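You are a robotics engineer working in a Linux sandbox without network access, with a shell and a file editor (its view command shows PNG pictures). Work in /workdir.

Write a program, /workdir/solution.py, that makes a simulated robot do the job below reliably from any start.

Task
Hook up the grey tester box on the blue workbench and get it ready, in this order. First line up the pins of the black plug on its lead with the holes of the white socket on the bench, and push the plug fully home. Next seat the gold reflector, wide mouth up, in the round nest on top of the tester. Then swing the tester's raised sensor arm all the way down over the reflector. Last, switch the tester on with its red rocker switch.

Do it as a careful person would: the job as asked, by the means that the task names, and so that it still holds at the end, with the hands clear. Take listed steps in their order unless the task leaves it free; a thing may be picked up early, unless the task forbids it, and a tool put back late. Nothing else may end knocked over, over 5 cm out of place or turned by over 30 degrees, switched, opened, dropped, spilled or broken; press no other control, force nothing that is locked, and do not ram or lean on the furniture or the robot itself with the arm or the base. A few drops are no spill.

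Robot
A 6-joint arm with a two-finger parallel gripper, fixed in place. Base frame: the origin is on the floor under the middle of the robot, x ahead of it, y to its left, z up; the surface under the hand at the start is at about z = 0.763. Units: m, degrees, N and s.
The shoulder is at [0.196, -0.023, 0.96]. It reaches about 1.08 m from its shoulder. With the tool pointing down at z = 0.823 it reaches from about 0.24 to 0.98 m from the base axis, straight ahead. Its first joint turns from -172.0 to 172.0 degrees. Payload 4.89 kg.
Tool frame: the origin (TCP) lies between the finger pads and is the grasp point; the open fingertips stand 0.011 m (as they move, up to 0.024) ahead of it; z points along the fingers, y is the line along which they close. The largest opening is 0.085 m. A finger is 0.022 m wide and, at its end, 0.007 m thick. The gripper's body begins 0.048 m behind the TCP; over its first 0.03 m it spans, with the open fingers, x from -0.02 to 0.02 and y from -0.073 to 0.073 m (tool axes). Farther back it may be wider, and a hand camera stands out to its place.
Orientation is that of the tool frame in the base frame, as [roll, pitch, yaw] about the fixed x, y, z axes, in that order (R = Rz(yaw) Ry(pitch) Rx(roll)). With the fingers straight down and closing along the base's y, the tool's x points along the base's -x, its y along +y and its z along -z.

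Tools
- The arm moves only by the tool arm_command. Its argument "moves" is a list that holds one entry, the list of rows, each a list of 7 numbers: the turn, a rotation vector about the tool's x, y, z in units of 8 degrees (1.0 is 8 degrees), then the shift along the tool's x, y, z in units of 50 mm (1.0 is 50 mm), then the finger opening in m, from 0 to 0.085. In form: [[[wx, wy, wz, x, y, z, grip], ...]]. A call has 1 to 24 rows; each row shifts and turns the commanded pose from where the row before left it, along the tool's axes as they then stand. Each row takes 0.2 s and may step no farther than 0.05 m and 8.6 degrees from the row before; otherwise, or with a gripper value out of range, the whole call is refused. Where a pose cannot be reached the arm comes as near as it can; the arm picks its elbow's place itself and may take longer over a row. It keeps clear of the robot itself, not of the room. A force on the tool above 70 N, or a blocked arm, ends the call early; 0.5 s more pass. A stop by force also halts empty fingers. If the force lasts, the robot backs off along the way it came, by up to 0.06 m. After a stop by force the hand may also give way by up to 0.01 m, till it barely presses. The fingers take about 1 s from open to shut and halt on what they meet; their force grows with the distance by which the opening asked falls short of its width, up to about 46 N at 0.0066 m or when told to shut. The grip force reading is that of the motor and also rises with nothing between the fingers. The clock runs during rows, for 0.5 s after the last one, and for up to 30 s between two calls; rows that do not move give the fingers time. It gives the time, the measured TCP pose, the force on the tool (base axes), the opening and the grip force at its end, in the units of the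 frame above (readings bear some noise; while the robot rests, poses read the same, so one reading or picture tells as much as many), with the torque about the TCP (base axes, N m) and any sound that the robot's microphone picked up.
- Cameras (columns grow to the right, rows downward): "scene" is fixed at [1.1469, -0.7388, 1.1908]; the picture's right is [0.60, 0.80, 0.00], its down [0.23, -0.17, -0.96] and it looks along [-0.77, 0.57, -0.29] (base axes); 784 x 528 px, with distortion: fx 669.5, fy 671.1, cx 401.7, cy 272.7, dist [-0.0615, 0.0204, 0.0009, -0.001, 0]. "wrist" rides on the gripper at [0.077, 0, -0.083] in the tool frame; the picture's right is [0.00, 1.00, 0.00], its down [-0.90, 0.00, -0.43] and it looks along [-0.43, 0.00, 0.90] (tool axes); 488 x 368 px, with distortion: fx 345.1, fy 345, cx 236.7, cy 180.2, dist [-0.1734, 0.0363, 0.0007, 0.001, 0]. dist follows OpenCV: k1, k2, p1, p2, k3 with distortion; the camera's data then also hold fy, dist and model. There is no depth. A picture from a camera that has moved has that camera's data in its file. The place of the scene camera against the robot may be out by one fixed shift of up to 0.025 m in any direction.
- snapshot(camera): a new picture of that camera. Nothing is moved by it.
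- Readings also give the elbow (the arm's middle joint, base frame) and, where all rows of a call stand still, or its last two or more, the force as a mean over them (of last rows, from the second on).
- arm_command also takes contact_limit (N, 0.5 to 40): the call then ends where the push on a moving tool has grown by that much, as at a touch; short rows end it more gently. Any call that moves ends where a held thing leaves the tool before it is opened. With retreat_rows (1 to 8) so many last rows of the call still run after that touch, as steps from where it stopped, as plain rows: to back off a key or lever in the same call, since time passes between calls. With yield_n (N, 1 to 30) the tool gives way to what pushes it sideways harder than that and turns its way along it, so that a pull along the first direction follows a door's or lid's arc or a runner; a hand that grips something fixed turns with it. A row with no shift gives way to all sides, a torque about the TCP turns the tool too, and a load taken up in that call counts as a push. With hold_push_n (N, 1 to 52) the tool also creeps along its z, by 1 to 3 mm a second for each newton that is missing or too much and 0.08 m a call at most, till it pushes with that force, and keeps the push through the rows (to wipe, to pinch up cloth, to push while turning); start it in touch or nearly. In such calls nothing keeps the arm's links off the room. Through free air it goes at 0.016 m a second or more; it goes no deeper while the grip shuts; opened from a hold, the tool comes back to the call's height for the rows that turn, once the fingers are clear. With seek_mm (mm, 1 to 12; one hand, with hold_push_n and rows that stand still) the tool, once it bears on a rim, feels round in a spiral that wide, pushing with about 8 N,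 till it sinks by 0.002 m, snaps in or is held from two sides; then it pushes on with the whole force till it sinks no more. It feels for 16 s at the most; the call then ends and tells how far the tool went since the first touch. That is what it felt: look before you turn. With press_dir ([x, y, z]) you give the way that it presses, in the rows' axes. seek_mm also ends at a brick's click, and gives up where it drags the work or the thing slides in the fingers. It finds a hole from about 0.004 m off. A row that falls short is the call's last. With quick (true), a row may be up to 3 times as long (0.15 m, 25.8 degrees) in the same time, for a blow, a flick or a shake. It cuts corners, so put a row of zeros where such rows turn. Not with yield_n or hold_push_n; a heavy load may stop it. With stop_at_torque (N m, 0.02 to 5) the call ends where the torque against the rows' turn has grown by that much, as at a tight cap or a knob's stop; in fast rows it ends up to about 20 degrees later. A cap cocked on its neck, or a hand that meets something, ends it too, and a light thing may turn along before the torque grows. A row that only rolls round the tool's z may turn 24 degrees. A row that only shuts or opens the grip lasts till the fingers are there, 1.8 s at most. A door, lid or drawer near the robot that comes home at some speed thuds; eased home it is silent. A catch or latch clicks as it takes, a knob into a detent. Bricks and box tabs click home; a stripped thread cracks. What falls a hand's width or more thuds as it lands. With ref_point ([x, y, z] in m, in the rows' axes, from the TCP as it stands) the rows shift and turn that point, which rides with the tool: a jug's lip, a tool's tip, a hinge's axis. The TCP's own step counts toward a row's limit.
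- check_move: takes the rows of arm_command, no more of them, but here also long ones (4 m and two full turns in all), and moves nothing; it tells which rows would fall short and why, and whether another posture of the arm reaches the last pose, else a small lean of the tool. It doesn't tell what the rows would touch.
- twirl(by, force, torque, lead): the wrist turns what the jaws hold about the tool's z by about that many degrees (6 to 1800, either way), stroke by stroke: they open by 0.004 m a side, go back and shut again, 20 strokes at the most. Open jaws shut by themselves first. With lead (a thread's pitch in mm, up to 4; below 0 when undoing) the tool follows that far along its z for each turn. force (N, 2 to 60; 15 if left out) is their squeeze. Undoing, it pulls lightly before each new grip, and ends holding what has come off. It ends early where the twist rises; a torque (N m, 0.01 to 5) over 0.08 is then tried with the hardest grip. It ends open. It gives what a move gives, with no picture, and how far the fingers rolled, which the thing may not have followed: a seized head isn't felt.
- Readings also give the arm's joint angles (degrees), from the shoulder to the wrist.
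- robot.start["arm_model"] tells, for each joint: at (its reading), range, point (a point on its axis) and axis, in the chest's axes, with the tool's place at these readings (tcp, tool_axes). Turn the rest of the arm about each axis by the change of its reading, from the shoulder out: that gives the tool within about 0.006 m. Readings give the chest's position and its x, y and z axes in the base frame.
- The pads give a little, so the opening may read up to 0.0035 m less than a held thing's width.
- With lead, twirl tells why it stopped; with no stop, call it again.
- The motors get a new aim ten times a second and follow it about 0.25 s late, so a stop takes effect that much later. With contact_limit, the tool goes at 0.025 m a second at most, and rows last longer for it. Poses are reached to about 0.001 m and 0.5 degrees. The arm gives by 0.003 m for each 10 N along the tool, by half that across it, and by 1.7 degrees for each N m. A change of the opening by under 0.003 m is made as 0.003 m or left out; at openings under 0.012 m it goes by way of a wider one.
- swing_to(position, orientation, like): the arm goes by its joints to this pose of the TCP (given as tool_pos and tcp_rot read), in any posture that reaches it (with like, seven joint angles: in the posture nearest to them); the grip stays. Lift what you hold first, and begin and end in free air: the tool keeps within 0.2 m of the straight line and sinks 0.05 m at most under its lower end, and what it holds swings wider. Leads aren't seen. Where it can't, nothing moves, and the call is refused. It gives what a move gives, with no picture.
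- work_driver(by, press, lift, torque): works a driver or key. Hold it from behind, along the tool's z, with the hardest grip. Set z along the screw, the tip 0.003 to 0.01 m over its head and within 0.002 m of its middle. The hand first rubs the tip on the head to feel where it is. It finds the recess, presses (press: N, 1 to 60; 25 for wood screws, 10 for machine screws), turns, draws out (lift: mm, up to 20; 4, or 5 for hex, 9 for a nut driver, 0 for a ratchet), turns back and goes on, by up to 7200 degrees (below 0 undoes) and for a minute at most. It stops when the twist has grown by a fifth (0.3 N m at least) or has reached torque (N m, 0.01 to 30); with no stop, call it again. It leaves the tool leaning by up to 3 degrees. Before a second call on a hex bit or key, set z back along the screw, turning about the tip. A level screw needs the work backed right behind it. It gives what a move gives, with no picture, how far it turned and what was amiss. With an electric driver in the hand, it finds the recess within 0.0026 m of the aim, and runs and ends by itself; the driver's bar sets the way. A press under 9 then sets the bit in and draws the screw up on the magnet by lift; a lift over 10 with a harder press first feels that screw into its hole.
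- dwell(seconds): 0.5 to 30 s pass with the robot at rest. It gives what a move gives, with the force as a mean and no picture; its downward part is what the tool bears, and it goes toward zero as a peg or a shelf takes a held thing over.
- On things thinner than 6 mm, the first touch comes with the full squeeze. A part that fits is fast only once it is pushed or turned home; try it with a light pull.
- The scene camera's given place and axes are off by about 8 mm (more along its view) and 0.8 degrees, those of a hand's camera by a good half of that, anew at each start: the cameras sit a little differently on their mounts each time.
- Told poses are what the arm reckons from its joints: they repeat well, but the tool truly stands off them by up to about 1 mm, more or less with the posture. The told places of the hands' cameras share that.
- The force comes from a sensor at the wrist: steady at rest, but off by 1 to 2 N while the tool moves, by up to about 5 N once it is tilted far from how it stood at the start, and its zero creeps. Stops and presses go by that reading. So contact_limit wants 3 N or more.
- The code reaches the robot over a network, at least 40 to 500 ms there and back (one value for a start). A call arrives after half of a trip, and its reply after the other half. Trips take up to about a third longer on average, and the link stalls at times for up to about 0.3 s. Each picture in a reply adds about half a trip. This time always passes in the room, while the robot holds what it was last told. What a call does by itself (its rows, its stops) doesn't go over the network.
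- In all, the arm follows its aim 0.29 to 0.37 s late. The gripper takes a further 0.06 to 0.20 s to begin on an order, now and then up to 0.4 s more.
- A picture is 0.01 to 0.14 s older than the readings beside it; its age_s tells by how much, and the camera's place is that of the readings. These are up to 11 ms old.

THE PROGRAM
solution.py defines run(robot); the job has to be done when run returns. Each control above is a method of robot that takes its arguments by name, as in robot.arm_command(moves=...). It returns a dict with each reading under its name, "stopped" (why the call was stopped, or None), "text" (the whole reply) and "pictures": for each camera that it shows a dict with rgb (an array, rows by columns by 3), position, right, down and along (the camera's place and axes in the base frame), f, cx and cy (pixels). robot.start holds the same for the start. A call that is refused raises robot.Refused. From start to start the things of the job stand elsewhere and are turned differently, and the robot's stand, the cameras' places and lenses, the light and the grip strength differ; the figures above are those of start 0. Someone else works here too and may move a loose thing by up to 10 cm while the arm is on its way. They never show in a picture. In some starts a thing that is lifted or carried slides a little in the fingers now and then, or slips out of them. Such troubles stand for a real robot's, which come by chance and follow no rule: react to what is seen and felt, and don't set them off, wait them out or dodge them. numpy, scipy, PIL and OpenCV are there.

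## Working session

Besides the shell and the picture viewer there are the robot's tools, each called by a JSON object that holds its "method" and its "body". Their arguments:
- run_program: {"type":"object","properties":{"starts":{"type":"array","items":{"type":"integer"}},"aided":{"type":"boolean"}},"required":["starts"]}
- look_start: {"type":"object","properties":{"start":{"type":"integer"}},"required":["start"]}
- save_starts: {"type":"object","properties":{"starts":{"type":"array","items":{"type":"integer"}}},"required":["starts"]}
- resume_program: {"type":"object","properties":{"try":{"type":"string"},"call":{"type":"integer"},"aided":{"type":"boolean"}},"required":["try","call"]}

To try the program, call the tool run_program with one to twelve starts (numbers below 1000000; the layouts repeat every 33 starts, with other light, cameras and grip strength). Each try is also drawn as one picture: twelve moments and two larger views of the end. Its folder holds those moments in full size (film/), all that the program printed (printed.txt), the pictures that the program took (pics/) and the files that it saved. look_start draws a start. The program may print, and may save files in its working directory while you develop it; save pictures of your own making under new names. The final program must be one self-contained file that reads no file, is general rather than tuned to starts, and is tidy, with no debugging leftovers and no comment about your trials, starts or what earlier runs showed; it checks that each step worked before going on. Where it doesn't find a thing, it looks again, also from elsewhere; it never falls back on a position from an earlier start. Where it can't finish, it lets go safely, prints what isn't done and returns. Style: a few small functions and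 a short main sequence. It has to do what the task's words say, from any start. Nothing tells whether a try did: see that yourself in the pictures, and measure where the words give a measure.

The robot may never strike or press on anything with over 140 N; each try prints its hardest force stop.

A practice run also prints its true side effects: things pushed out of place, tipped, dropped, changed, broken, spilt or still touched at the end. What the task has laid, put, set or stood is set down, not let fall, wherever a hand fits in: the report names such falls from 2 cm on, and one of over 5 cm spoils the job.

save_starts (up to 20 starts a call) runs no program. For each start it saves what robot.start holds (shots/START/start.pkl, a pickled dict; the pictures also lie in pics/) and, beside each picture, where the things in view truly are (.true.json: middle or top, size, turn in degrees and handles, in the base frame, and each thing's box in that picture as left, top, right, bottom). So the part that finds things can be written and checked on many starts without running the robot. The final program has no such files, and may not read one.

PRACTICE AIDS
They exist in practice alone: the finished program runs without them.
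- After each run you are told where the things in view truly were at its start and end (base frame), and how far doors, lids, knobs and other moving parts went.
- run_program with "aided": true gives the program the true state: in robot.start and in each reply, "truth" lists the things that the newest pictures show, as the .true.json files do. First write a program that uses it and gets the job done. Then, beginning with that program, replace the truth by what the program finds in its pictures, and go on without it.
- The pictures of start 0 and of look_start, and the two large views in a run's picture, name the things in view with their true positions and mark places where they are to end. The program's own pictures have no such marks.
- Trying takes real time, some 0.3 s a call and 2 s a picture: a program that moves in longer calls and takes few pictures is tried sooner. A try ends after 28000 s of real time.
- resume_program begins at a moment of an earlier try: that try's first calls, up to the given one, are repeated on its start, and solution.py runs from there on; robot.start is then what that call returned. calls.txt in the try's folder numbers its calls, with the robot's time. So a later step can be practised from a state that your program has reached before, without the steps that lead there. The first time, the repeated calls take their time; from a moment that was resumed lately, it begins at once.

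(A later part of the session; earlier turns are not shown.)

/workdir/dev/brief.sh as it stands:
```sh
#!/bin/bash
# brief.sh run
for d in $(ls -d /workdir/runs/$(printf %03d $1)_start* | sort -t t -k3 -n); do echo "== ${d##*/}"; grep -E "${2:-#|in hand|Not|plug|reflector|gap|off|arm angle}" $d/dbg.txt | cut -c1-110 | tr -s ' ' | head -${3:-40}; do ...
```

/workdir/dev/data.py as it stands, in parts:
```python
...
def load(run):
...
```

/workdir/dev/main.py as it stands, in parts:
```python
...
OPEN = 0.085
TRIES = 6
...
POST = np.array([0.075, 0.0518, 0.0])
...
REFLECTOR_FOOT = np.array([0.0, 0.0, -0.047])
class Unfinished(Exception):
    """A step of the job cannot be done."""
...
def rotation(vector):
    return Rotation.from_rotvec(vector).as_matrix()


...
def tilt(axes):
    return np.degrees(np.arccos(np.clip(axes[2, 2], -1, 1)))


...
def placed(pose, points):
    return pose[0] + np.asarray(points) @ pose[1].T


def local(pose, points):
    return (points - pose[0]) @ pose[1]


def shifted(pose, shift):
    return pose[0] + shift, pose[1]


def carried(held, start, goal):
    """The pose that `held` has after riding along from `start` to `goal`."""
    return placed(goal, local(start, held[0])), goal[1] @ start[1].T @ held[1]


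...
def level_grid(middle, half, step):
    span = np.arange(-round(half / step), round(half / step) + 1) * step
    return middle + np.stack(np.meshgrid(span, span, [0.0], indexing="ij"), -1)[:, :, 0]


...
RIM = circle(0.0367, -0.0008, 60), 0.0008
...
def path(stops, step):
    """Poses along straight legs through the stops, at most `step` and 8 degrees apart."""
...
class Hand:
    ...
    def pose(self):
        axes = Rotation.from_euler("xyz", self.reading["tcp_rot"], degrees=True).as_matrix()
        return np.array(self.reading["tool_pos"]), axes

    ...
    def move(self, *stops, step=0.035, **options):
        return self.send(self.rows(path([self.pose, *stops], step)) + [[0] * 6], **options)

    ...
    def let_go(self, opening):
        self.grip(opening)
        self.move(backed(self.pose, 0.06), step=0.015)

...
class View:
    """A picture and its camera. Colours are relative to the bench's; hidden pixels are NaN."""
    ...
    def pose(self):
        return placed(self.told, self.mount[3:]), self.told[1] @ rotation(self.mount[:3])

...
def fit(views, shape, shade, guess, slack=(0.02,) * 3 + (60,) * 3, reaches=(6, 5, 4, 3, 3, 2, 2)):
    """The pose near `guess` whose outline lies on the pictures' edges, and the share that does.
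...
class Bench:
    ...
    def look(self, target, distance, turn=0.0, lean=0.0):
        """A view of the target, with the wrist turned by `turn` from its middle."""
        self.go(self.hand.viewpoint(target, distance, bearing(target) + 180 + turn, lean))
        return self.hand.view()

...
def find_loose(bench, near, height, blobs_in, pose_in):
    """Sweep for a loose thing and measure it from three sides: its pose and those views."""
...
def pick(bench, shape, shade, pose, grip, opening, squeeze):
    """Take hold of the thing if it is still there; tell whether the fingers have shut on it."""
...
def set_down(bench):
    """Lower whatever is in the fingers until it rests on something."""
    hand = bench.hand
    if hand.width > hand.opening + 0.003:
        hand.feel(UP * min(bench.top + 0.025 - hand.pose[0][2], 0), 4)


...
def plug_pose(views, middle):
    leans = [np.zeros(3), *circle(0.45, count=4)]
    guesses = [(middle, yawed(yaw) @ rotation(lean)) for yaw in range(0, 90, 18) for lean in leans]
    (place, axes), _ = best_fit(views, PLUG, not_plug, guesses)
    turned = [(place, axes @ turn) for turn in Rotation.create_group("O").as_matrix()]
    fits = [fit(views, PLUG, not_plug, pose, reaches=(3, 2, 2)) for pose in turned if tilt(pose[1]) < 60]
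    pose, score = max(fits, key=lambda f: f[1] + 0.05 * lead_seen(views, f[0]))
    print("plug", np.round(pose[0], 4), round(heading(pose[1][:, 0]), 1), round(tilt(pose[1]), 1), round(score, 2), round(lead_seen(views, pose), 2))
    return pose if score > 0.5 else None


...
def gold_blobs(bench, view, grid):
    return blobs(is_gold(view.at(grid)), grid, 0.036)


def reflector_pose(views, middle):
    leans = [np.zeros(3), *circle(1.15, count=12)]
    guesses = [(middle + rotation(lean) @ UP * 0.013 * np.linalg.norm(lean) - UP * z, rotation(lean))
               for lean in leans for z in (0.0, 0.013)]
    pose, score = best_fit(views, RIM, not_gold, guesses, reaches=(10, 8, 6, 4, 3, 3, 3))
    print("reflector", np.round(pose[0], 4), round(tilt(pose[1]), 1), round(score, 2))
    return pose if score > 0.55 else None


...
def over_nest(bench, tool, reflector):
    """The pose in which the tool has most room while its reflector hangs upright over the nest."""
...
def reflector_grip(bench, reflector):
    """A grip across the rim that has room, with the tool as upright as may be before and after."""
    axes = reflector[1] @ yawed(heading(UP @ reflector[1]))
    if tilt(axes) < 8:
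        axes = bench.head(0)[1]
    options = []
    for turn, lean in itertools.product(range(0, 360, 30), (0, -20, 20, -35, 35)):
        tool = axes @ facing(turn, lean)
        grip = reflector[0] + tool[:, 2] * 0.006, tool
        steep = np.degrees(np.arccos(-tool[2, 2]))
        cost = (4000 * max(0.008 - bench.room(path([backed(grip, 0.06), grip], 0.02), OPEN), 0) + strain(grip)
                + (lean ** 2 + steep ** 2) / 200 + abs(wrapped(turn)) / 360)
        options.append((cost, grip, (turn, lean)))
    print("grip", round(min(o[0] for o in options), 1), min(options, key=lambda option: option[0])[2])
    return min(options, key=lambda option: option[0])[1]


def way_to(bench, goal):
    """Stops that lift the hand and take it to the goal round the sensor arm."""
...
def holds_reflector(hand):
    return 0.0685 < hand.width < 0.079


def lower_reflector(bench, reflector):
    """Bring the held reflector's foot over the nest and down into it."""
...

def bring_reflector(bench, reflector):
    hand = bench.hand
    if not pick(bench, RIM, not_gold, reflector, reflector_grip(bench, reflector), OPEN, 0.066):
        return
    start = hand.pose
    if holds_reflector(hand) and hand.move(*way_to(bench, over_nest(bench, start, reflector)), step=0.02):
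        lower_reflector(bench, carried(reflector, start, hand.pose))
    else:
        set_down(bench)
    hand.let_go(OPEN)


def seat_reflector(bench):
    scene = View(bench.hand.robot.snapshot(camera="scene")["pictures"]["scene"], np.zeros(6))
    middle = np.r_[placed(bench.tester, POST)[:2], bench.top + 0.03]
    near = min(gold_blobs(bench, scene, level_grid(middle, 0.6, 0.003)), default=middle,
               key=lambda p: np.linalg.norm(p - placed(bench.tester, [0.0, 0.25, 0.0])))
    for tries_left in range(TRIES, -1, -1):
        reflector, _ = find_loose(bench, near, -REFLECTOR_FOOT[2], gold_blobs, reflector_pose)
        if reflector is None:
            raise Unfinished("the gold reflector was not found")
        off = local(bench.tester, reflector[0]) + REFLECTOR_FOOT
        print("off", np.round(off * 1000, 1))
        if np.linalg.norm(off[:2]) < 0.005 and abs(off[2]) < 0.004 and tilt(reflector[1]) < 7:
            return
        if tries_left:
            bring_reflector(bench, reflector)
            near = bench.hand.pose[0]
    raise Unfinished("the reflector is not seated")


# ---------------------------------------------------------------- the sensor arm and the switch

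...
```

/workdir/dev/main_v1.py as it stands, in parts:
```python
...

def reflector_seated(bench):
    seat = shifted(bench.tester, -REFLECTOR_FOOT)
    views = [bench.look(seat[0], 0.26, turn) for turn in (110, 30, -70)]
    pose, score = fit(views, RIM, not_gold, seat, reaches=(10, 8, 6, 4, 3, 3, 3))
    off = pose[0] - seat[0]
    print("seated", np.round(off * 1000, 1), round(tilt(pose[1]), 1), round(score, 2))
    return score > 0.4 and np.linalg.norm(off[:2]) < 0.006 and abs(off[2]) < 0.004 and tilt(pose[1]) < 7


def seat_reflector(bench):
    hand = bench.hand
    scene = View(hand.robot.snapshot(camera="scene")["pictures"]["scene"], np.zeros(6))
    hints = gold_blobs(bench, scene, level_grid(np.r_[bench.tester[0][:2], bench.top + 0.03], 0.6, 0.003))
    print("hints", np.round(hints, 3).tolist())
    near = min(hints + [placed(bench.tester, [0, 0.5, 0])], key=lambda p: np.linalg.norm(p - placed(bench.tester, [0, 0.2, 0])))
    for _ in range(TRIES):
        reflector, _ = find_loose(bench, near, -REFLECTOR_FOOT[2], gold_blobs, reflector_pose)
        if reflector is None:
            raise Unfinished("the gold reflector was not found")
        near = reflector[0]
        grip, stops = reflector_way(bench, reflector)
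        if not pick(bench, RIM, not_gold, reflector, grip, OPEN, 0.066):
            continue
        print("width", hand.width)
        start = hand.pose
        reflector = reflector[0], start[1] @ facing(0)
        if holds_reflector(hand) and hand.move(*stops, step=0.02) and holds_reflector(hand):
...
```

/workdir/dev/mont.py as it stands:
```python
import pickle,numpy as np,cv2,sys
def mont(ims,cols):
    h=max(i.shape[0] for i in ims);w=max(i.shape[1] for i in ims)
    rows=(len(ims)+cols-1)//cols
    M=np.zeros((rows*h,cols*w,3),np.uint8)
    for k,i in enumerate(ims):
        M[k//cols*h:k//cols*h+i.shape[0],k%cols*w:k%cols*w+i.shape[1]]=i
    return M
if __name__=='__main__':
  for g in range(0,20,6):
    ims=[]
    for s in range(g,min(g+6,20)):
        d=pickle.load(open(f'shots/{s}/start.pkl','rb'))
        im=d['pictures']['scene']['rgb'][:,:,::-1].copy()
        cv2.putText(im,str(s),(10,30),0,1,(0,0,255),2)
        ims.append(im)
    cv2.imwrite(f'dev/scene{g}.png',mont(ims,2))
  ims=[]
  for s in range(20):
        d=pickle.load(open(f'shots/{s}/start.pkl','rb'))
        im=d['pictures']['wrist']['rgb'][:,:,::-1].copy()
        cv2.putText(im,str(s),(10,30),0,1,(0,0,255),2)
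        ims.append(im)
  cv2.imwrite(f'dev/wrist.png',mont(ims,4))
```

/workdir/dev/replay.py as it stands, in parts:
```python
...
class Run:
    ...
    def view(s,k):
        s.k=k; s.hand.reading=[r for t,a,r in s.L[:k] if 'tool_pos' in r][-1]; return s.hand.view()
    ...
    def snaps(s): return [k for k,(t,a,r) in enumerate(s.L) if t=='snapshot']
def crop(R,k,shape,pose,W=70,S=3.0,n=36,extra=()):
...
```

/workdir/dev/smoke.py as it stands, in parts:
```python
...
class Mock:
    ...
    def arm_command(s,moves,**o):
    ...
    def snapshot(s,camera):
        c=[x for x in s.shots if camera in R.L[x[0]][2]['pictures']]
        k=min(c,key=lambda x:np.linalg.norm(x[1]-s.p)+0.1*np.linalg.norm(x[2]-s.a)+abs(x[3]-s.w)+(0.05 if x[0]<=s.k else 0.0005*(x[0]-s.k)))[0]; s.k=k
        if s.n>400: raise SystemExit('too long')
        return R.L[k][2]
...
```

```bash
cd /workdir; dev/brief.sh 12 "#|in hand|Not|recheck|gap|off|arm angle|touch|set" 30; echo; cat runs/012_start38/dbg.txt
```

```text
== 012_start33
 34 recheck [ 0.3 -0.2 -0.5] 0.71
 38 in hand [-0.2 -0.1 9.4] [ 0.2 -0.7 0.4] 0.93
 40 touch [-0.3 0.2 -6.3]
 48 gap [0.1 0.2 0.1] 0.87 0.3
 58 off [-94.5 379.3 -45.1]
 62 recheck [-1. -0.4 2.7] 0.63
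 67 in hand [ 0.1 0. -6.4] 0.1 0.9
 69 set [-0.7 -0.1 0.5]
 80 off [-0.1 -0.6 -0.2]
 95 arm angle 0.0
== 012_start34
 34 recheck [-0.1 -0.1 0. ] 0.94
 38 in hand [-0.9 0.2 9.7] [ 0.1 -6.7 -0.2] 0.9
 40 touch [ 0.2 -0.2 0.8]
 48 gap [-0.3 -0. -0.1] 0.91 0.8
 58 off [-200. 296.2 -45.7]
 62 recheck [-0.3 -0.7 1.5] 0.86
 67 in hand [ 0.3 0. -6.5] 0.4 0.9
 69 set [ 0.4 -0.5 0.4]
 80 off [ 0.9 -0.9 -0.1]
 95 arm angle 0.0
== 012_start35
 34 recheck [ 0.1 0.3 -0.9] 0.61
 38 in hand [ 0.4 0.1 11.2] [ 0. -0.3 0.7] 0.93
 40 touch [ 0. -0.2 -6.6]
 48 gap [ 0.2 -0.1 -0.8] 0.91 0.9
 58 off [127.1 284.4 -45.5]
 62 recheck [-0.6 -0.4 2.1] 0.89
 67 in hand [ 0.4 0. -5.2] 0.3 0.9
 69 set [-0.2 -0.7 -0.1]
 80 off [-0.3 -1.1 -0.3]
 95 arm angle 0.0
== 012_start36
 36 recheck [ 0.3 -0.3 -0.2] 0.94
 40 in hand [-0.8 0.1 9.3] [0.1 1.1 0.6] 0.91
 42 touch [-0.2 -0.4 -6.2]
 50 gap [ 0.1 0.2 -0.3] 0.91 0.9
 60 off [-164.5 254. -45.5]
 64 recheck [ 0.1 -0.8 1.3] 0.87
 69 in hand [-0.6 0. -6.4] 0.6 0.88
 71 set [-0.8 -0.2 0.8]
 82 off [0.4 1. 0.1]
 97 arm angle 0.0
== 012_start37
 32 recheck [ 0.3 -0.2 -0.2] 0.91
 37 in hand [-0.1 -0.2 9.2] [ 0.4 -4.2 -1.1] 0.89
 39 touch [ 1. 0.1 -0.7]
 47 gap [-0.1 -0.3 -0.3] 0.72 1.4
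 57 off [151.5 341. -45.4]
 61 recheck [-0.1 -0. 1.8] 0.86
 66 in hand [-0.4 0. -6.2] 1.4 0.91
 68 set [ 1.7 -0.4 0.2]
 79 off [ 1.5 -0.3 -0.3]
 94 arm angle 0.0
== 012_start38
 38 recheck [-0.3 -0. -0. ] 0.91
 42 in hand [-2.8 0.1 13.6] [0.2 4.3 0.4] 0.95
 44 touch [-1.1 -0.3 -3.9]
 52 gap [ 0.3 -0.4 -0.7] 0.9 1.0
 62 off [ 27.1 316.2 -45.6]
 66 recheck [ 0.1 -0.2 1.7] 0.88
 71 in hand [ 0.3 -0. -4.4] 0.8 0.91
 73 set [ 0.7 0.3 -0.2]
 99 off [0.7 0.8 0.1]
114 arm angle 0.0
== 012_start39
 38 recheck [ 0.2 -0.5 -0. ] 0.94
 43 in hand [-0.8 0.2 8.4] [-0.2 -1.1 -0.2] 0.9
 45 touch [-0.1 0.3 -7.1]
 53 gap [ 0.5 0.3 -1. ] 0.91 0.6
 63 off [-71.2 302. -45.8]
 67 recheck [-0.3 -0.5 1.6] 0.9
 72 in hand [ 1.7 -0. -7.7] 0.4 0.9
 74 set [-0.2 -1. 0.7]
 85 off [ 0.4 -0.9 0.1]
100 arm angle 0.0
== 012_start40
 32 recheck [-0.1 0.1 -0.3] 0.84
 36 in hand [ 1.8 -0.1 13.2] [ -0.2 -13.6 -1.1] 0.89
 38 touch [ 0.6 -0.5 -6.2]
 46 gap [-0.3 0.2 -0. ] 0.75 1.1
 57 off [-164. 375.5 -45.4]
 61 recheck [-0.5 -0.6 1.9] 0.69
 66 in hand [ 0.8 0. -7.2] 0.5 0.9
 68 set [ 0.2 -0.3 1.1]
 79 off [ 0.1 -1.2 -0. ]
 94 arm angle 0.0
== 012_start41
 38 recheck [ 0.5 0.3 -0.4] 0.88
 42 in hand [-0.4 -0.4 9.4] [ 0.2 -0.2 -1.1] 0.87
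 44 touch [-0.2 -0.8 -5.9]
 52 gap [ 0.4 0.2 -0.1] 0.89 0.9
 62 off [ 99.6 367.7 -45.2]
 66 recheck [ 0.1 -0.9 2.6] 0.69
 71 in hand [-0. 0. -6.] 0.8 0.9
 73 set [-0.2 -0.9 -0.8]
 84 off [ 0.9 0.5 -0.1]
 99 arm angle 0.0
== 012_start42
 34 recheck [-0.2 -0.4 -0.4] 0.94
 38 in hand [-0.3 0.6 9.9] [0.1 0.9 0. ] 0.92
 40 touch [-0.4 -0.3 -6.9]
 48 gap [ 0. 0.3 -0.4] 0.92 0.3
 58 off [-202.2 343.1 -46. ]
 62 recheck [-0.4 -0.3 1.6] 0.9
 67 in hand [ 1.3 0. -5.9] 0.4 0.91
 69 set [-0.6 0. -0.8]
 80 off [ 0.3 0.4 -0.5]
 95 arm angle 0.0

 26 found [ 0.5308 -0.5436  0.7966] [ 0.8118 -0.1934  0.7936] 120.0 [ 3.63  2.85  2.14  2.79  0.33 -7.26] 43.58 43.67
 35 plug [ 0.7137 -0.1797  0.7853] 57.9 3.2 0.89 6.25
 35 grip 14 -14 27.1 (0, 15, 0.016, 0.2)
 38 recheck [-0.3 -0.  -0. ] 0.91
 40 width 0.0361
 42 in hand [-2.8  0.1 13.6] [0.2 4.3 0.4] 0.95
 44 touch [-1.1 -0.3 -3.9]
 45 pushed [ -0.3  -0.2 -17.1] snap
 52 gap [ 0.3 -0.4 -0.7] 0.9 1.0
 62 reflector [ 0.3324 -0.2959  0.798 ] 0.8 0.95
 62 off [ 27.1 316.2 -45.6]
 62 grip 0.0 (0, 0)
 66 recheck [ 0.1 -0.2  1.7] 0.88
 68 width 0.0744
 71 in hand [ 0.3 -0.  -4.4] 0.8 0.91
 73 set [ 0.7  0.3 -0.2]
 84 reflector [ 0.529  -0.5426  0.8449] 4.9 0.48
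 91 reflector [ 0.8614 -0.4646  0.7932] 58.8 0.26
 99 reflector [ 0.5307 -0.5426  0.8436] 1.0 0.61
 99 off [0.7 0.8 0.1]
105 knob 119.7 [-6.5, 3.9, 0.8]
106 knob 3.5 [-3.1, 0.1, 0.5]
114 arm angle 0.0
116 display 0.11 0.14
120 switch 8 [ 74.4 -71.3  33. ] 2.1
121 switch 14 [ 74.9 -70.7  31.6] 3.5
124 display 0.29 1.58
```

```bash
cd /workdir; ls runs/012_start38 runs/012_start38/pics | head -30; ls shots | tr '\n' ' '; cat dev/replay.py; cat dev/show.py; cat runs/012_start38/printed.txt | head
```

```text
runs/012_start38:
calls.txt
dbg.txt
film
film.png
log.pkl
pics
printed.txt
solution.py

runs/012_start38/pics:
000_scene.json
000_scene.png
000_wrist.json
000_wrist.png
002_wrist.json
002_wrist.png
005_wrist.json
005_wrist.png
007_wrist.json
007_wrist.png
010_wrist.json
010_wrist.png
012_wrist.json
012_wrist.png
015_wrist.json
015_wrist.png
017_wrist.json
017_wrist.png
020_wrist.json
0 1 10 11 12 13 14 15 16 17 18 19 2 3 4 5 6 7 8 9 """helpers to rebuild Hand/Bench from a run log"""
import pickle,glob,re,numpy as np,cv2,sys
sys.path.insert(0,'/workdir/dev')
from main import *
from mont import mont
np.set_printoptions(precision=1,suppress=True,linewidth=200)
def u8(a): return np.clip(np.nan_to_num(a),0,255).astype(np.uint8)
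class Run:
    def __init__(s,run,start):
        s.d=glob.glob(f'/workdir/runs/{run:03d}_start{start}')[0]; s.L=pickle.load(open(s.d+'/log.pkl','rb'))
        s.start=s.L[0][2]; s.hand=Hand(s); s.bench=Bench(s.hand)
        line=[l for l in open(s.d+'/dbg.txt') if 'found [' in l]; line=[l[l.index('found'):] for l in line]
        if line:
            x=[float(v) for v in re.findall(r'-?\d+\.?\d*(?:e-?\d+)?',line[0])]
            s.hand.mount[:]=np.array(x[7:13])/1000; t,k=np.array(x[:3]),np.array(x[3:6])
            yt,yk=x[13:15] if len(x)>13 else [heading(k-t)-heading([0.445,0.059])]*2
            s.bench.tester=t,yawed(yt); s.bench.socket=k,yawed(yk); s.bench.arm_angle=x[6]
    def snapshot(s,camera): return s.L[s.k][2]
    def view(s,k):
        s.k=k; s.hand.reading=[r for t,a,r in s.L[:k] if 'tool_pos' in r][-1]; return s.hand.view()
    def bgr(s,k): return list(s.L[k][2]['pictures'].values())[0]['rgb'][:,:,::-1].copy()
    def snaps(s): return [k for k,(t,a,r) in enumerate(s.L) if t=='snapshot']
def crop(R,k,shape,pose,W=70,S=3.0,n=36,extra=()):
    v=R.view(k); c=v.project(pose[0] if shape is None else placed(pose,shape[0]).mean(0)); x,y=int(c[0]),int(c[1])
    A=np.array([[S,0,-(x-W)*S],[0,S,-(y-W)*S]],float)
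    im=cv2.warpAffine(R.bgr(k),A,(int(2*W*S),int(2*W*S)),flags=cv2.INTER_CUBIC)
    for ps,col in [(pose,(0,0,255))]+[(e,(0,255,0)) for e in extra]:
        if shape is None: continue
        p,_=outline(v,shape,ps,n)
        for q in v.project(p): cv2.circle(im,tuple(np.int32(np.round(A@[*q,1]))),1,col,-1)
    cv2.putText(im,f'{R.d.split("/")[-1]} {k}',(5,20),0,0.6,(255,0,255),2)
    return im
import pickle,cv2,sys,glob
sys.path.insert(0,'/workdir/dev')
from mont import mont
d=glob.glob(f'/workdir/runs/{int(sys.argv[1]):03d}_start{sys.argv[2]}')[0]
L=pickle.load(open(d+'/log.pkl','rb'))
lo,hi=(int(sys.argv[3]),int(sys.argv[4])) if len(sys.argv)>3 else (0,9999)
ims=[]
for k,(t,_,r) in enumerate(L):
  if lo<=k<=hi:
   for c,p in r.get('pictures',{}).items():
    im=cv2.resize(p['rgb'][:,:,::-1],(440,332),interpolation=cv2.INTER_AREA)
    cv2.putText(im,f'{k}',(10,30),0,1,(0,0,255),2); ims.append(im)
for g in range(0,len(ims),16): cv2.imwrite(f'/workdir/dev/m{g//16}.png',mont(ims[g:g+16],4))
print(len(ims))
```

```bash
cd /workdir/dev; cat > t13.py <<'E'
from replay import *
R=Run(12,38); print(R.snaps())
ims=[]
home=(R.bench.tester[0]-REFLECTOR_FOOT,np.eye(3))
for k in [80,82,84,95,97,99]:
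    if k in R.snaps(): ims.append(crop(R,k,RIM,home,W=70,S=3))
R=Run(11,17); home=(R.bench.tester[0]-REFLECTOR_FOOT,np.eye(3))
for k in [80,82,84]:
    if k in R.snaps(): ims.append(crop(R,k,RIM,home,W=70,S=3))
cv2.imwrite('m0.png',mont(ims,3))
E
python t13.py
```

```text
[2, 4, 6, 8, 10, 12, 14, 16, 18, 20, 22, 24, 26, 29, 31, 33, 35, 38, 42, 50, 52, 53, 56, 58, 60, 62, 66, 71, 78, 80, 82, 84, 87, 89, 91, 93, 95, 97, 99, 112, 114, 116, 124]
```

View /workdir/dev/m0.png

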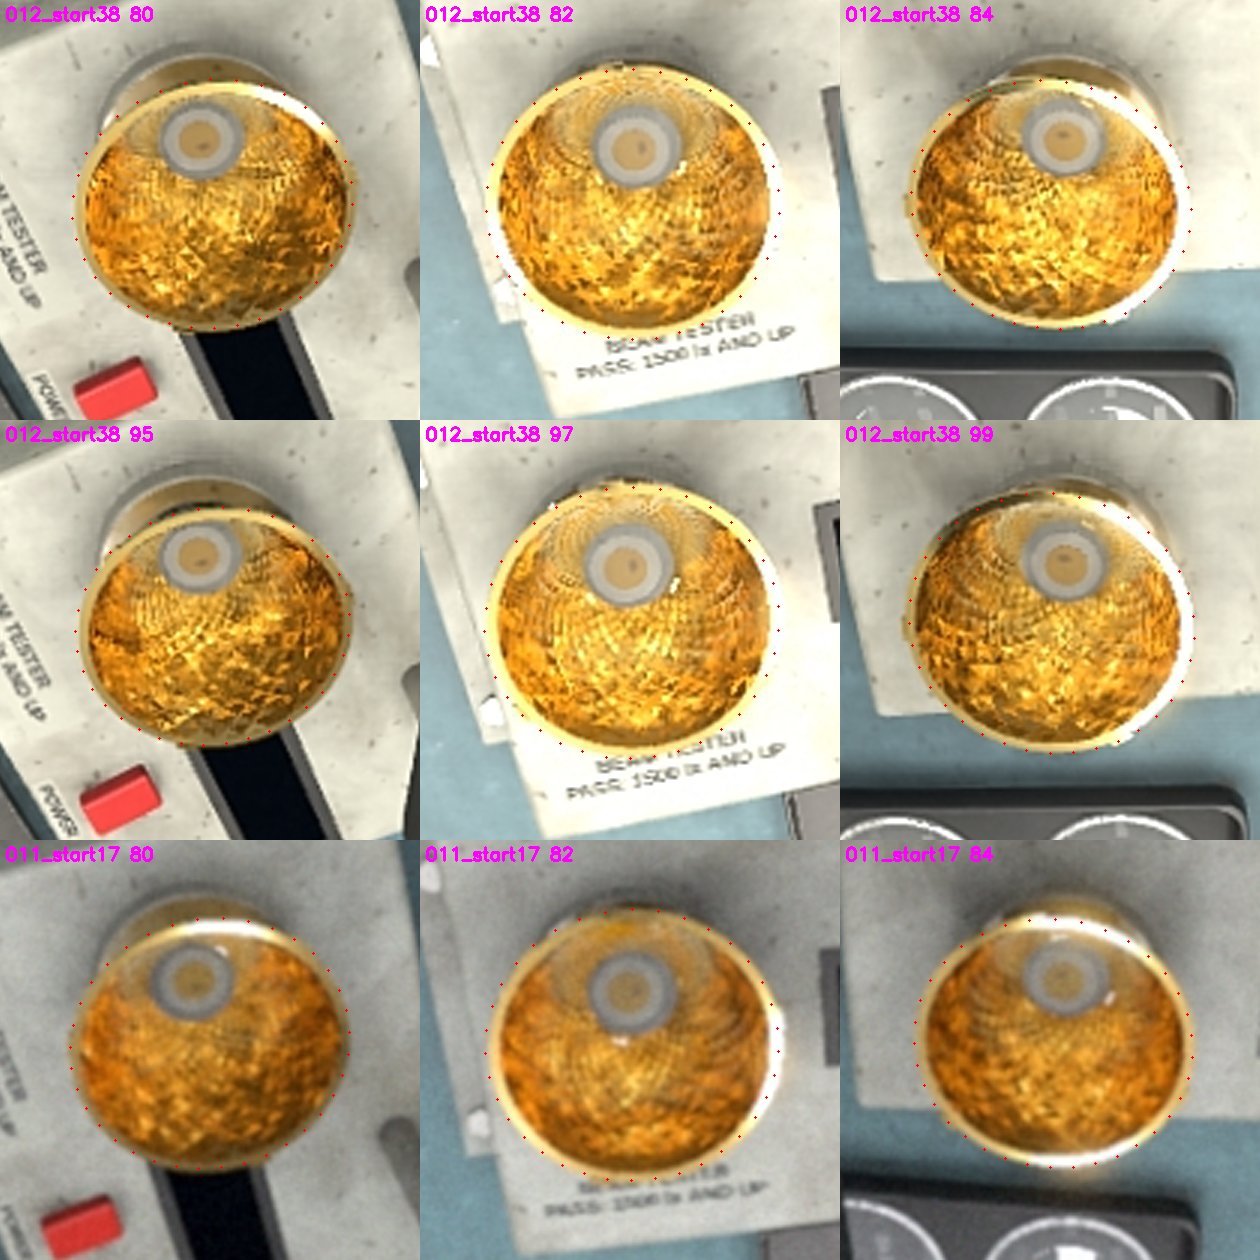

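```bash
cd /workdir/dev; cat > t14.py <<'E'
from replay import *
import json
for run,starts in [(11,[8,17,18,19]),(12,range(33,43))]:
  for st in starts:
    R=Run(run,st); D=open(R.d+'/dbg.txt').read().splitlines()
    ks=[int(l.split()[0]) for l in D if l.split()[1]=='reflector' and abs(float(re.findall(r'-?\d+\.\d*',l)[0])-R.bench.tester[0][0])<0.01]
    home=(R.bench.tester[0]-REFLECTOR_FOOT,np.eye(3))
    for k in ks:
        sn=[s for s in R.snaps() if s<=k][-3:]
        V=[R.view(s) for s in sn]
        out=[]
        for g in [home, shifted(home,[0.006,0,0.008]),(home[0]+[0.008,0,0.006],rotation([0,0.25,0]))]:
            p,s=fit(V,RIM,not_gold,g,reaches=(6,4,3,3,3))
            p2,s2=fit(V,RIM,not_gold,g,slack=(0.001,)*3+(1,)*3,reaches=(3,3))
            out.append(f'{np.round((p[0]-home[0])*1000,1)} t{tilt(p[1]):.1f} s{s:.2f}/{s2:.2f}')
        print(st,k,*out)
E
python t14.py; ls ../shots/5; python - <<'E'
import json
print(json.load(open('/workdir/shots/5/pics/000_scene.true.json')) if 0 else '')
E
```

```text
8 78 [ 1.4 -1.6  0.2] t1.8 s0.67/0.67 [ 1.4 -1.2  2. ] t5.4 s0.49/0.29 [ 1.5 -1.5  0.4] t2.2 s0.66/0.29
17 84 [0.8 0.5 0. ] t2.7 s0.61/0.61 [0.8 0.7 1.5] t5.6 s0.51/0.27 [0.9 0.6 0.2] t2.8 s0.61/0.23
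18 82 [ 0.3  0.2 -0.2] t1.1 s0.69/0.69 [0.2 0.4 1.2] t4.7 s0.54/0.29 [ 0.3  0.2 -0.3] t1.1 s0.69/0.21
19 78 [ 0.6 -1.2 -0.2] t1.4 s0.77/0.77 [ 0.6 -1.2  0.1] t1.8 s0.69/0.34 [ 0.6 -1.2 -0.1] t1.6 s0.75/0.28
33 80 [ 0.3 -0.6 -0.2] t1.5 s0.68/0.68 [ 0.3 -0.4  0.5] t3.2 s0.60/0.28 [ 0.3 -0.6 -0. ] t1.5 s0.67/0.35
34 80 [ 1.3  0.  -0. ] t1.6 s0.70/0.70 [1.3 0.  0.3] t2.2 s0.64/0.33 [1.3 0.1 0.1] t1.9 s0.67/0.27
35 80 [ 0.6 -1.1 -0.3] t1.5 s0.66/0.67 [ 0.4 -0.6  1.7] t5.8 s0.54/0.31 [ 0.5 -1.1  0.2] t2.0 s0.66/0.30
36 82 [-0.4  1.   0. ] t2.1 s0.63/0.62 [-0.6  1.4  2.9] t8.6 s0.47/0.19 [0.9 2.1 4.4] t10.6 s0.45/0.21
37 79 [ 1.2  1.  -0.3] t2.1 s0.70/0.68 [1.1 1.2 0.6] t3.8 s0.57/0.29 [ 1.2  1.  -0.3] t2.2 s0.70/0.21
38 84 [-0.   1.1  0.3] t1.6 s0.56/0.57 [1.8 1.7 3.4] t4.5 s0.38/0.29 [1.7 1.6 0.8] t5.4 s0.47/0.27
38 99 [-0.1  1.   0. ] t1.0 s0.61/0.62 [2.  1.6 5.8] t4.5 s0.38/0.31 [0.5 1.2 0.5] t2.3 s0.58/0.21
39 85 [ 0.9 -0.2  0.1] t1.7 s0.61/0.60 [ 0.8 -0.2  1. ] t3.5 s0.54/0.27 [ 1.  -0.2  0.2] t1.7 s0.62/0.25
40 79 [ 0.9 -0.7  0. ] t1.6 s0.66/0.65 [0.3 0.  4.4] t9.6 s0.44/0.29 [ 0.9 -0.7  0.1] t1.8 s0.66/0.28
41 84 [ 0.3  1.  -0.1] t1.1 s0.68/0.68 [-0.1  1.5  3. ] t8.5 s0.50/0.22 [ 0.3  1.1 -0.1] t1.3 s0.68/0.26
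42 80 [-0.   0.4 -0.7] t2.0 s0.59/0.59 [0.2 0.9 4.5] t11.8 s0.43/0.26 [0.4 0.4 0.7] t3.8 s0.57/0.21
pics
start.pkl
```

```bash
cd /workdir/dev; ls ../shots/5/pics; python - <<'E'
import json,glob,re,numpy as np,os
for d in sorted(glob.glob('/workdir/runs/*_start*')):
    if not os.path.exists(d+'/dbg.txt'): continue
    st=int(d.split('start')[1]); T={}
    for f in glob.glob(f'/workdir/shots/{st%33}/pics/*.true.json'):
        j=json.load(open(f)); j=j if isinstance(j,list) else j.get('things',j)
        for t in j: T[t['name']]=t
    out=[]
    for l in open(d+'/dbg.txt'):
        w=l.split()
        for key,name in (('plug','tester plug'),('reflector','gold reflector')):
            if key in w[:2] and '[' in l and name in T and not any(o.startswith(key) for o in out):
                x=[float(v) for v in re.findall(r'-?\d+\.\d*',l[l.index('['):])]
                out.append(f"{key} {1000*np.linalg.norm(np.array(x[:2])-T[name]['middle'][:2]):.0f}")
    print(d.split('/')[-1],out,end='; ')
E
```

```text
000_scene.json
000_scene.png
000_scene.true.json
000_wrist.json
000_wrist.png
000_wrist.true.jsonTraceback (most recent call last):
  File "<stdin>", line 14, in <module>
KeyError: 'middle'
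```

```bash
cd /workdir/dev; head -c 700 ../shots/5/pics/000_scene.true.json; python - <<'E'
import json,glob,re,numpy as np,os
for d in sorted(glob.glob('/workdir/runs/*_start*')):
    if not os.path.exists(d+'/dbg.txt'): continue
    st=int(d.split('start')[1]); T={}
    for f in glob.glob(f'/workdir/shots/{st%33}/pics/*.true.json'):
        j=json.load(open(f)); j=j if isinstance(j,list) else j.get('things',j)
        for t in j: T[t['name']]=[v for k,v in t.items() if isinstance(v,list) and len(v)==3][0]
    out=[]
    for l in open(d+'/dbg.txt'):
        w=l.split()
        for key,name in (('plug','tester plug'),('reflector','gold reflector')):
            if key in w[:2] and '[' in l and name in T and not any(o.startswith(key[0]) for o in out):
                x=[float(v) for v in re.findall(r'-?\d+\.\d*',l[l.index('['):])]
                out.append(f"{key[0]}{1000*np.linalg.norm(np.array(x[:2])-T[name][:2]):.0f}")
    print(d.split('/')[-1].replace('_start','/'),*out,end='; ')
E
```

```text
{"time_s": 0.0, "things": [{"name": "tester plug", "centre": [0.713, -0.179, 0.775], "size": [0.034, 0.036, 0.049], "yaw": 58.0, "tilt": 4, "foot_top_z": [0.749, 0.801], "box": [531, 366, 561, 400]}, {"name": "socket", "centre": [0.812, -0.193, 0.782], "size": [0.084, 0.084, 0.022], "yaw": 44.0, "tilt": 0, "foot_top_z": [0.771, 0.793], "box": [566, 384, 643, 419]}, {"name": "gold reflector", "centre": [0.333, -0.296, 0.774], "size": [0.075, 0.073, 0.047], "yaw": 144.0, "tilt": 0, "foot_top_z": [0.75, 0.797], "box": [302, 328, 337, 363]}, {"name": "tester nest", "top": [0.531, -0.543, 0.796], "size": [0.037, 0.037], "yaw": 44.0}, {"name": "sensor arm", "centre": [0.497, -0.408, 0.903], "handl007/0 p2 r0; 008/1 p1 r1; 008/2 p2 r854; 008/3 p1 r1; 008/4 p4 r1; 008/5 p1 r0; 008/6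 p1 r0; 009/10 p5 r1; 009/11 p2 r1; 009/12 p1 r1; 009/13 p1 r0; 009/14 p200 r1; 009/15 p2 r2; 009/16 p1 r1; 009/7 p3 r1; 009/8 p3; 009/9 p1 r1; 010/17; 010/18; 010/19; 010/8; 011/17 p1 r1; 011/18 p0 r0; 011/19 p1 r1; 011/8 p3 r1; 012/33 p3 r1; 012/34 p1 r1; 012/35 p2 r0; 012/36 p2 r1; 012/37 p4 r1; 012/38 p1 r1; 012/39 p1 r1; 012/40 p2 r1; 012/41 p3 r1; 012/42 p1 r1; 
```

```bash
cd /workdir; cat runs/009_start14/dbg.txt | cut -c1-150; cat runs/009_start14/calls.txt | head -8
```

```text
 20 found [ 0.5665 -0.5173  0.81  ] [ 0.8646 -0.1814  0.8067] 119.5 [ 1.24  8.82 -0.96  0.71 -2.55  5.24] 40.75 40.76
 29 plug [ 0.7214 -0.551   0.8166] -44.4 57.3 0.18 -0.38
 35 plug [ 0.7582 -0.3541  0.7984] -141.5 0.9 0.85 6.18
 35 grip -182 182 [21, 21, 21, 22, 22, 22, 2, 2, 2, 2, 2, 2]
 38 recheck [-0.6 -0.2 -0.4] 0.93
 40 width 0.036
 43 in hand [-0.1 -0.1 13. ] [-0.1 -1.3 -0.3] 0.9
 45 touch [-0.1 -0.  -6.3]
 46 pushed [ -0.4  -0.1 -20.1] snap
 53 gap [-0.  -0.2 -0.8] 0.91 0.2
 54 hints [[0.39, -0.229, 0.795], [0.876, -0.544, 0.795], [1.02, -0.652, 0.795]]
 62 reflector [ 0.3713 -0.205   0.8129] 4.5 0.65
 62 way 0.466 129 [-0.114  0.098  0.072]
 66 recheck [ 0.9  0.3 -1.5] 0.62
 68 width 0.0728
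 71 in hand [-1.7 -0.5 -0.5] 0.9 0.69
 73 set [-0.1 -0.  -1.5]
 81 seated [-1.4 -1.2 -0.5] 2.8 0.63
 87 knob 119.4 [-8.0, 6.6, 1.2]
 88 knob 4.7 [-3.5, 0.8, 0.8]
 96 arm angle 0.0
 98 display 0.1 0.13
102 switch 8 [ 75.  -72.3  31. ] 2.9
103 switch 14 [ 75.5 -71.4  30.3] 3.6
106 display 0.3 1.8
1 2.4 s arm_command
2 2.6 s snapshot
3 6.0 s arm_command
4 6.3 s snapshot
5 9.9 s arm_command
6 10.1 s snapshot
7 13.7 s arm_command
8 14.0 s snapshot
```

```bash
cd /workdir/dev; cp main.py main_v2.py; python - <<'E'
s=open('main.py').read()
s=s.replace('''        steep = np.degrees(np.arccos(-tool[2, 2]))
''','''        steep = 180 - tilt(tool)
''')
old=s[s.index('def seat_reflector(bench):'):s.index('# ---------------------------------------------------------------- the sensor arm and the switch')]
new='''def reflector_seated(bench):
    """Whether the reflector's rim is seen where it lies when the foot is down in the nest."""
    home = shifted(bench.tester, -REFLECTOR_FOOT)
    views = [bench.look(home[0], 0.3, turn) for turn in (80, 0, -80)]
    (place, axes), score = fit(views, RIM, not_gold, home, slack=(0.001,) * 3 + (1,) * 3, reaches=(3, 3))
    print("off", np.round(local(home, place) * 1000, 1), round(tilt(axes), 1), round(score, 2))
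    return score > 0.45 and np.linalg.norm(place - home[0]) < 0.004 and tilt(axes) < 6


def seat_reflector(bench):
    scene = View(bench.hand.robot.snapshot(camera="scene")["pictures"]["scene"], np.zeros(6))
    middle = np.r_[placed(bench.tester, POST)[:2], bench.top + 0.03]
    near = min(gold_blobs(bench, scene, level_grid(middle, 0.6, 0.003)), default=middle,
               key=lambda p: np.linalg.norm(p - placed(bench.tester, [0.0, 0.25, 0.0])))
    for _ in range(TRIES):
        reflector, _ = find_loose(bench, near, -REFLECTOR_FOOT[2], gold_blobs, reflector_pose)
        if reflector is None:
            raise Unfinished("the gold reflector was not found")
        arrived = bring_reflector(bench, reflector)
        near = bench.hand.pose[0]
        if arrived and reflector_seated(bench):
            return
    raise Unfinished("the reflector is not seated")


'''
s=s.replace(old,new)
old=s[s.index('def bring_reflector(bench, reflector):'):s.index('def reflector_seated(bench):')]
new='''def bring_reflector(bench, reflector):
    hand = bench.hand
    if not pick(bench, RIM, not_gold, reflector, reflector_grip(bench, reflector), OPEN, 0.066):
        return False
    start = hand.pose
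    arrived = holds_reflector(hand) and hand.move(*way_to(bench, over_nest(bench, start, reflector)), step=0.02)
    if arrived:
        lower_reflector(bench, carried(reflector, start, hand.pose))
    else:
        set_down(bench)
    hand.let_go(OPEN)
    return arrived


'''
s=s.replace(old,new)
s=s.replace("return pose if score > 0.55 else None","return pose if score > 0.5 else None")
open('main.py','w').write(s)
E
cat > wrapdrop.py <<'E'


_run = run
def run(robot):
    import pickle, random
    log = [("start", {}, robot.start)]
    rnd = random.Random(repr(robot.start["pictures"]["wrist"]["rgb"][:3, :3].tolist()))
    todo = {0.0: DROP[0], 0.066: DROP[1]}
    class Proxy:
        start = robot.start; Refused = robot.Refused
        def __getattr__(self, name):
            def call(**k):
                last = [r for _, _, r in log if "grip_width" in r][-1]
                if name == "arm_command" and list(k) == ["moves"] and len(k["moves"][0]) > 7 and todo.get(k["moves"][0][0][6]) and last["grip_width"] > 0.03 and last["grip_width"] > k["moves"][0][0][6] + 0.003:
                    rows = [list(r) for r in k["moves"][0]]; g = rows[0][6]; todo[g] -= 1
                    cut = rnd.randint(2, len(rows) - 3)
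                    rows = rows[:cut + 3]
                    for r in rows[cut:]: r[6] = min(last["grip_width"] + 0.012, 0.085)
                    robot.arm_command(moves=[rows])
                    robot.dwell(seconds=0.5)
                    r = dict(robot.arm_command(moves=[[[0] * 6 + [g]]])); r["stopped"] = "INJECTED: a held thing left the tool at row %d of %d, width %.4f" % (cut, len(k["moves"][0]), r["grip_width"])
                else:
                    r = getattr(robot, name)(**k)
                log.append((name, k, r))
                if r.get("stopped") and "as much as was asked" not in r["stopped"] and "sank and bears" not in r["stopped"]: print("  #%d %s" % (len(log) - 1, r["stopped"][:110]))
                if r.get("heard") and r["heard"]!="snap": print("  #%d heard %s" % (len(log) - 1, r["heard"]))
                return r
            return call
    import sys, builtins
    globals()["print"] = lambda *a: builtins.print("%3d" % (len(log) - 1), *a)
    out = sys.stdout; sys.stdout = open("dbg.txt", "w")
    try: _run(Proxy())
    finally:
        sys.stdout.close(); sys.stdout = out
        pickle.dump(log, open("log.pkl", "wb"))
E
cd ..; (cat dev/main.py; echo "DROP=(1,1)"; cat dev/wrapdrop.py) > solution.py
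```

```text
(no output)
```

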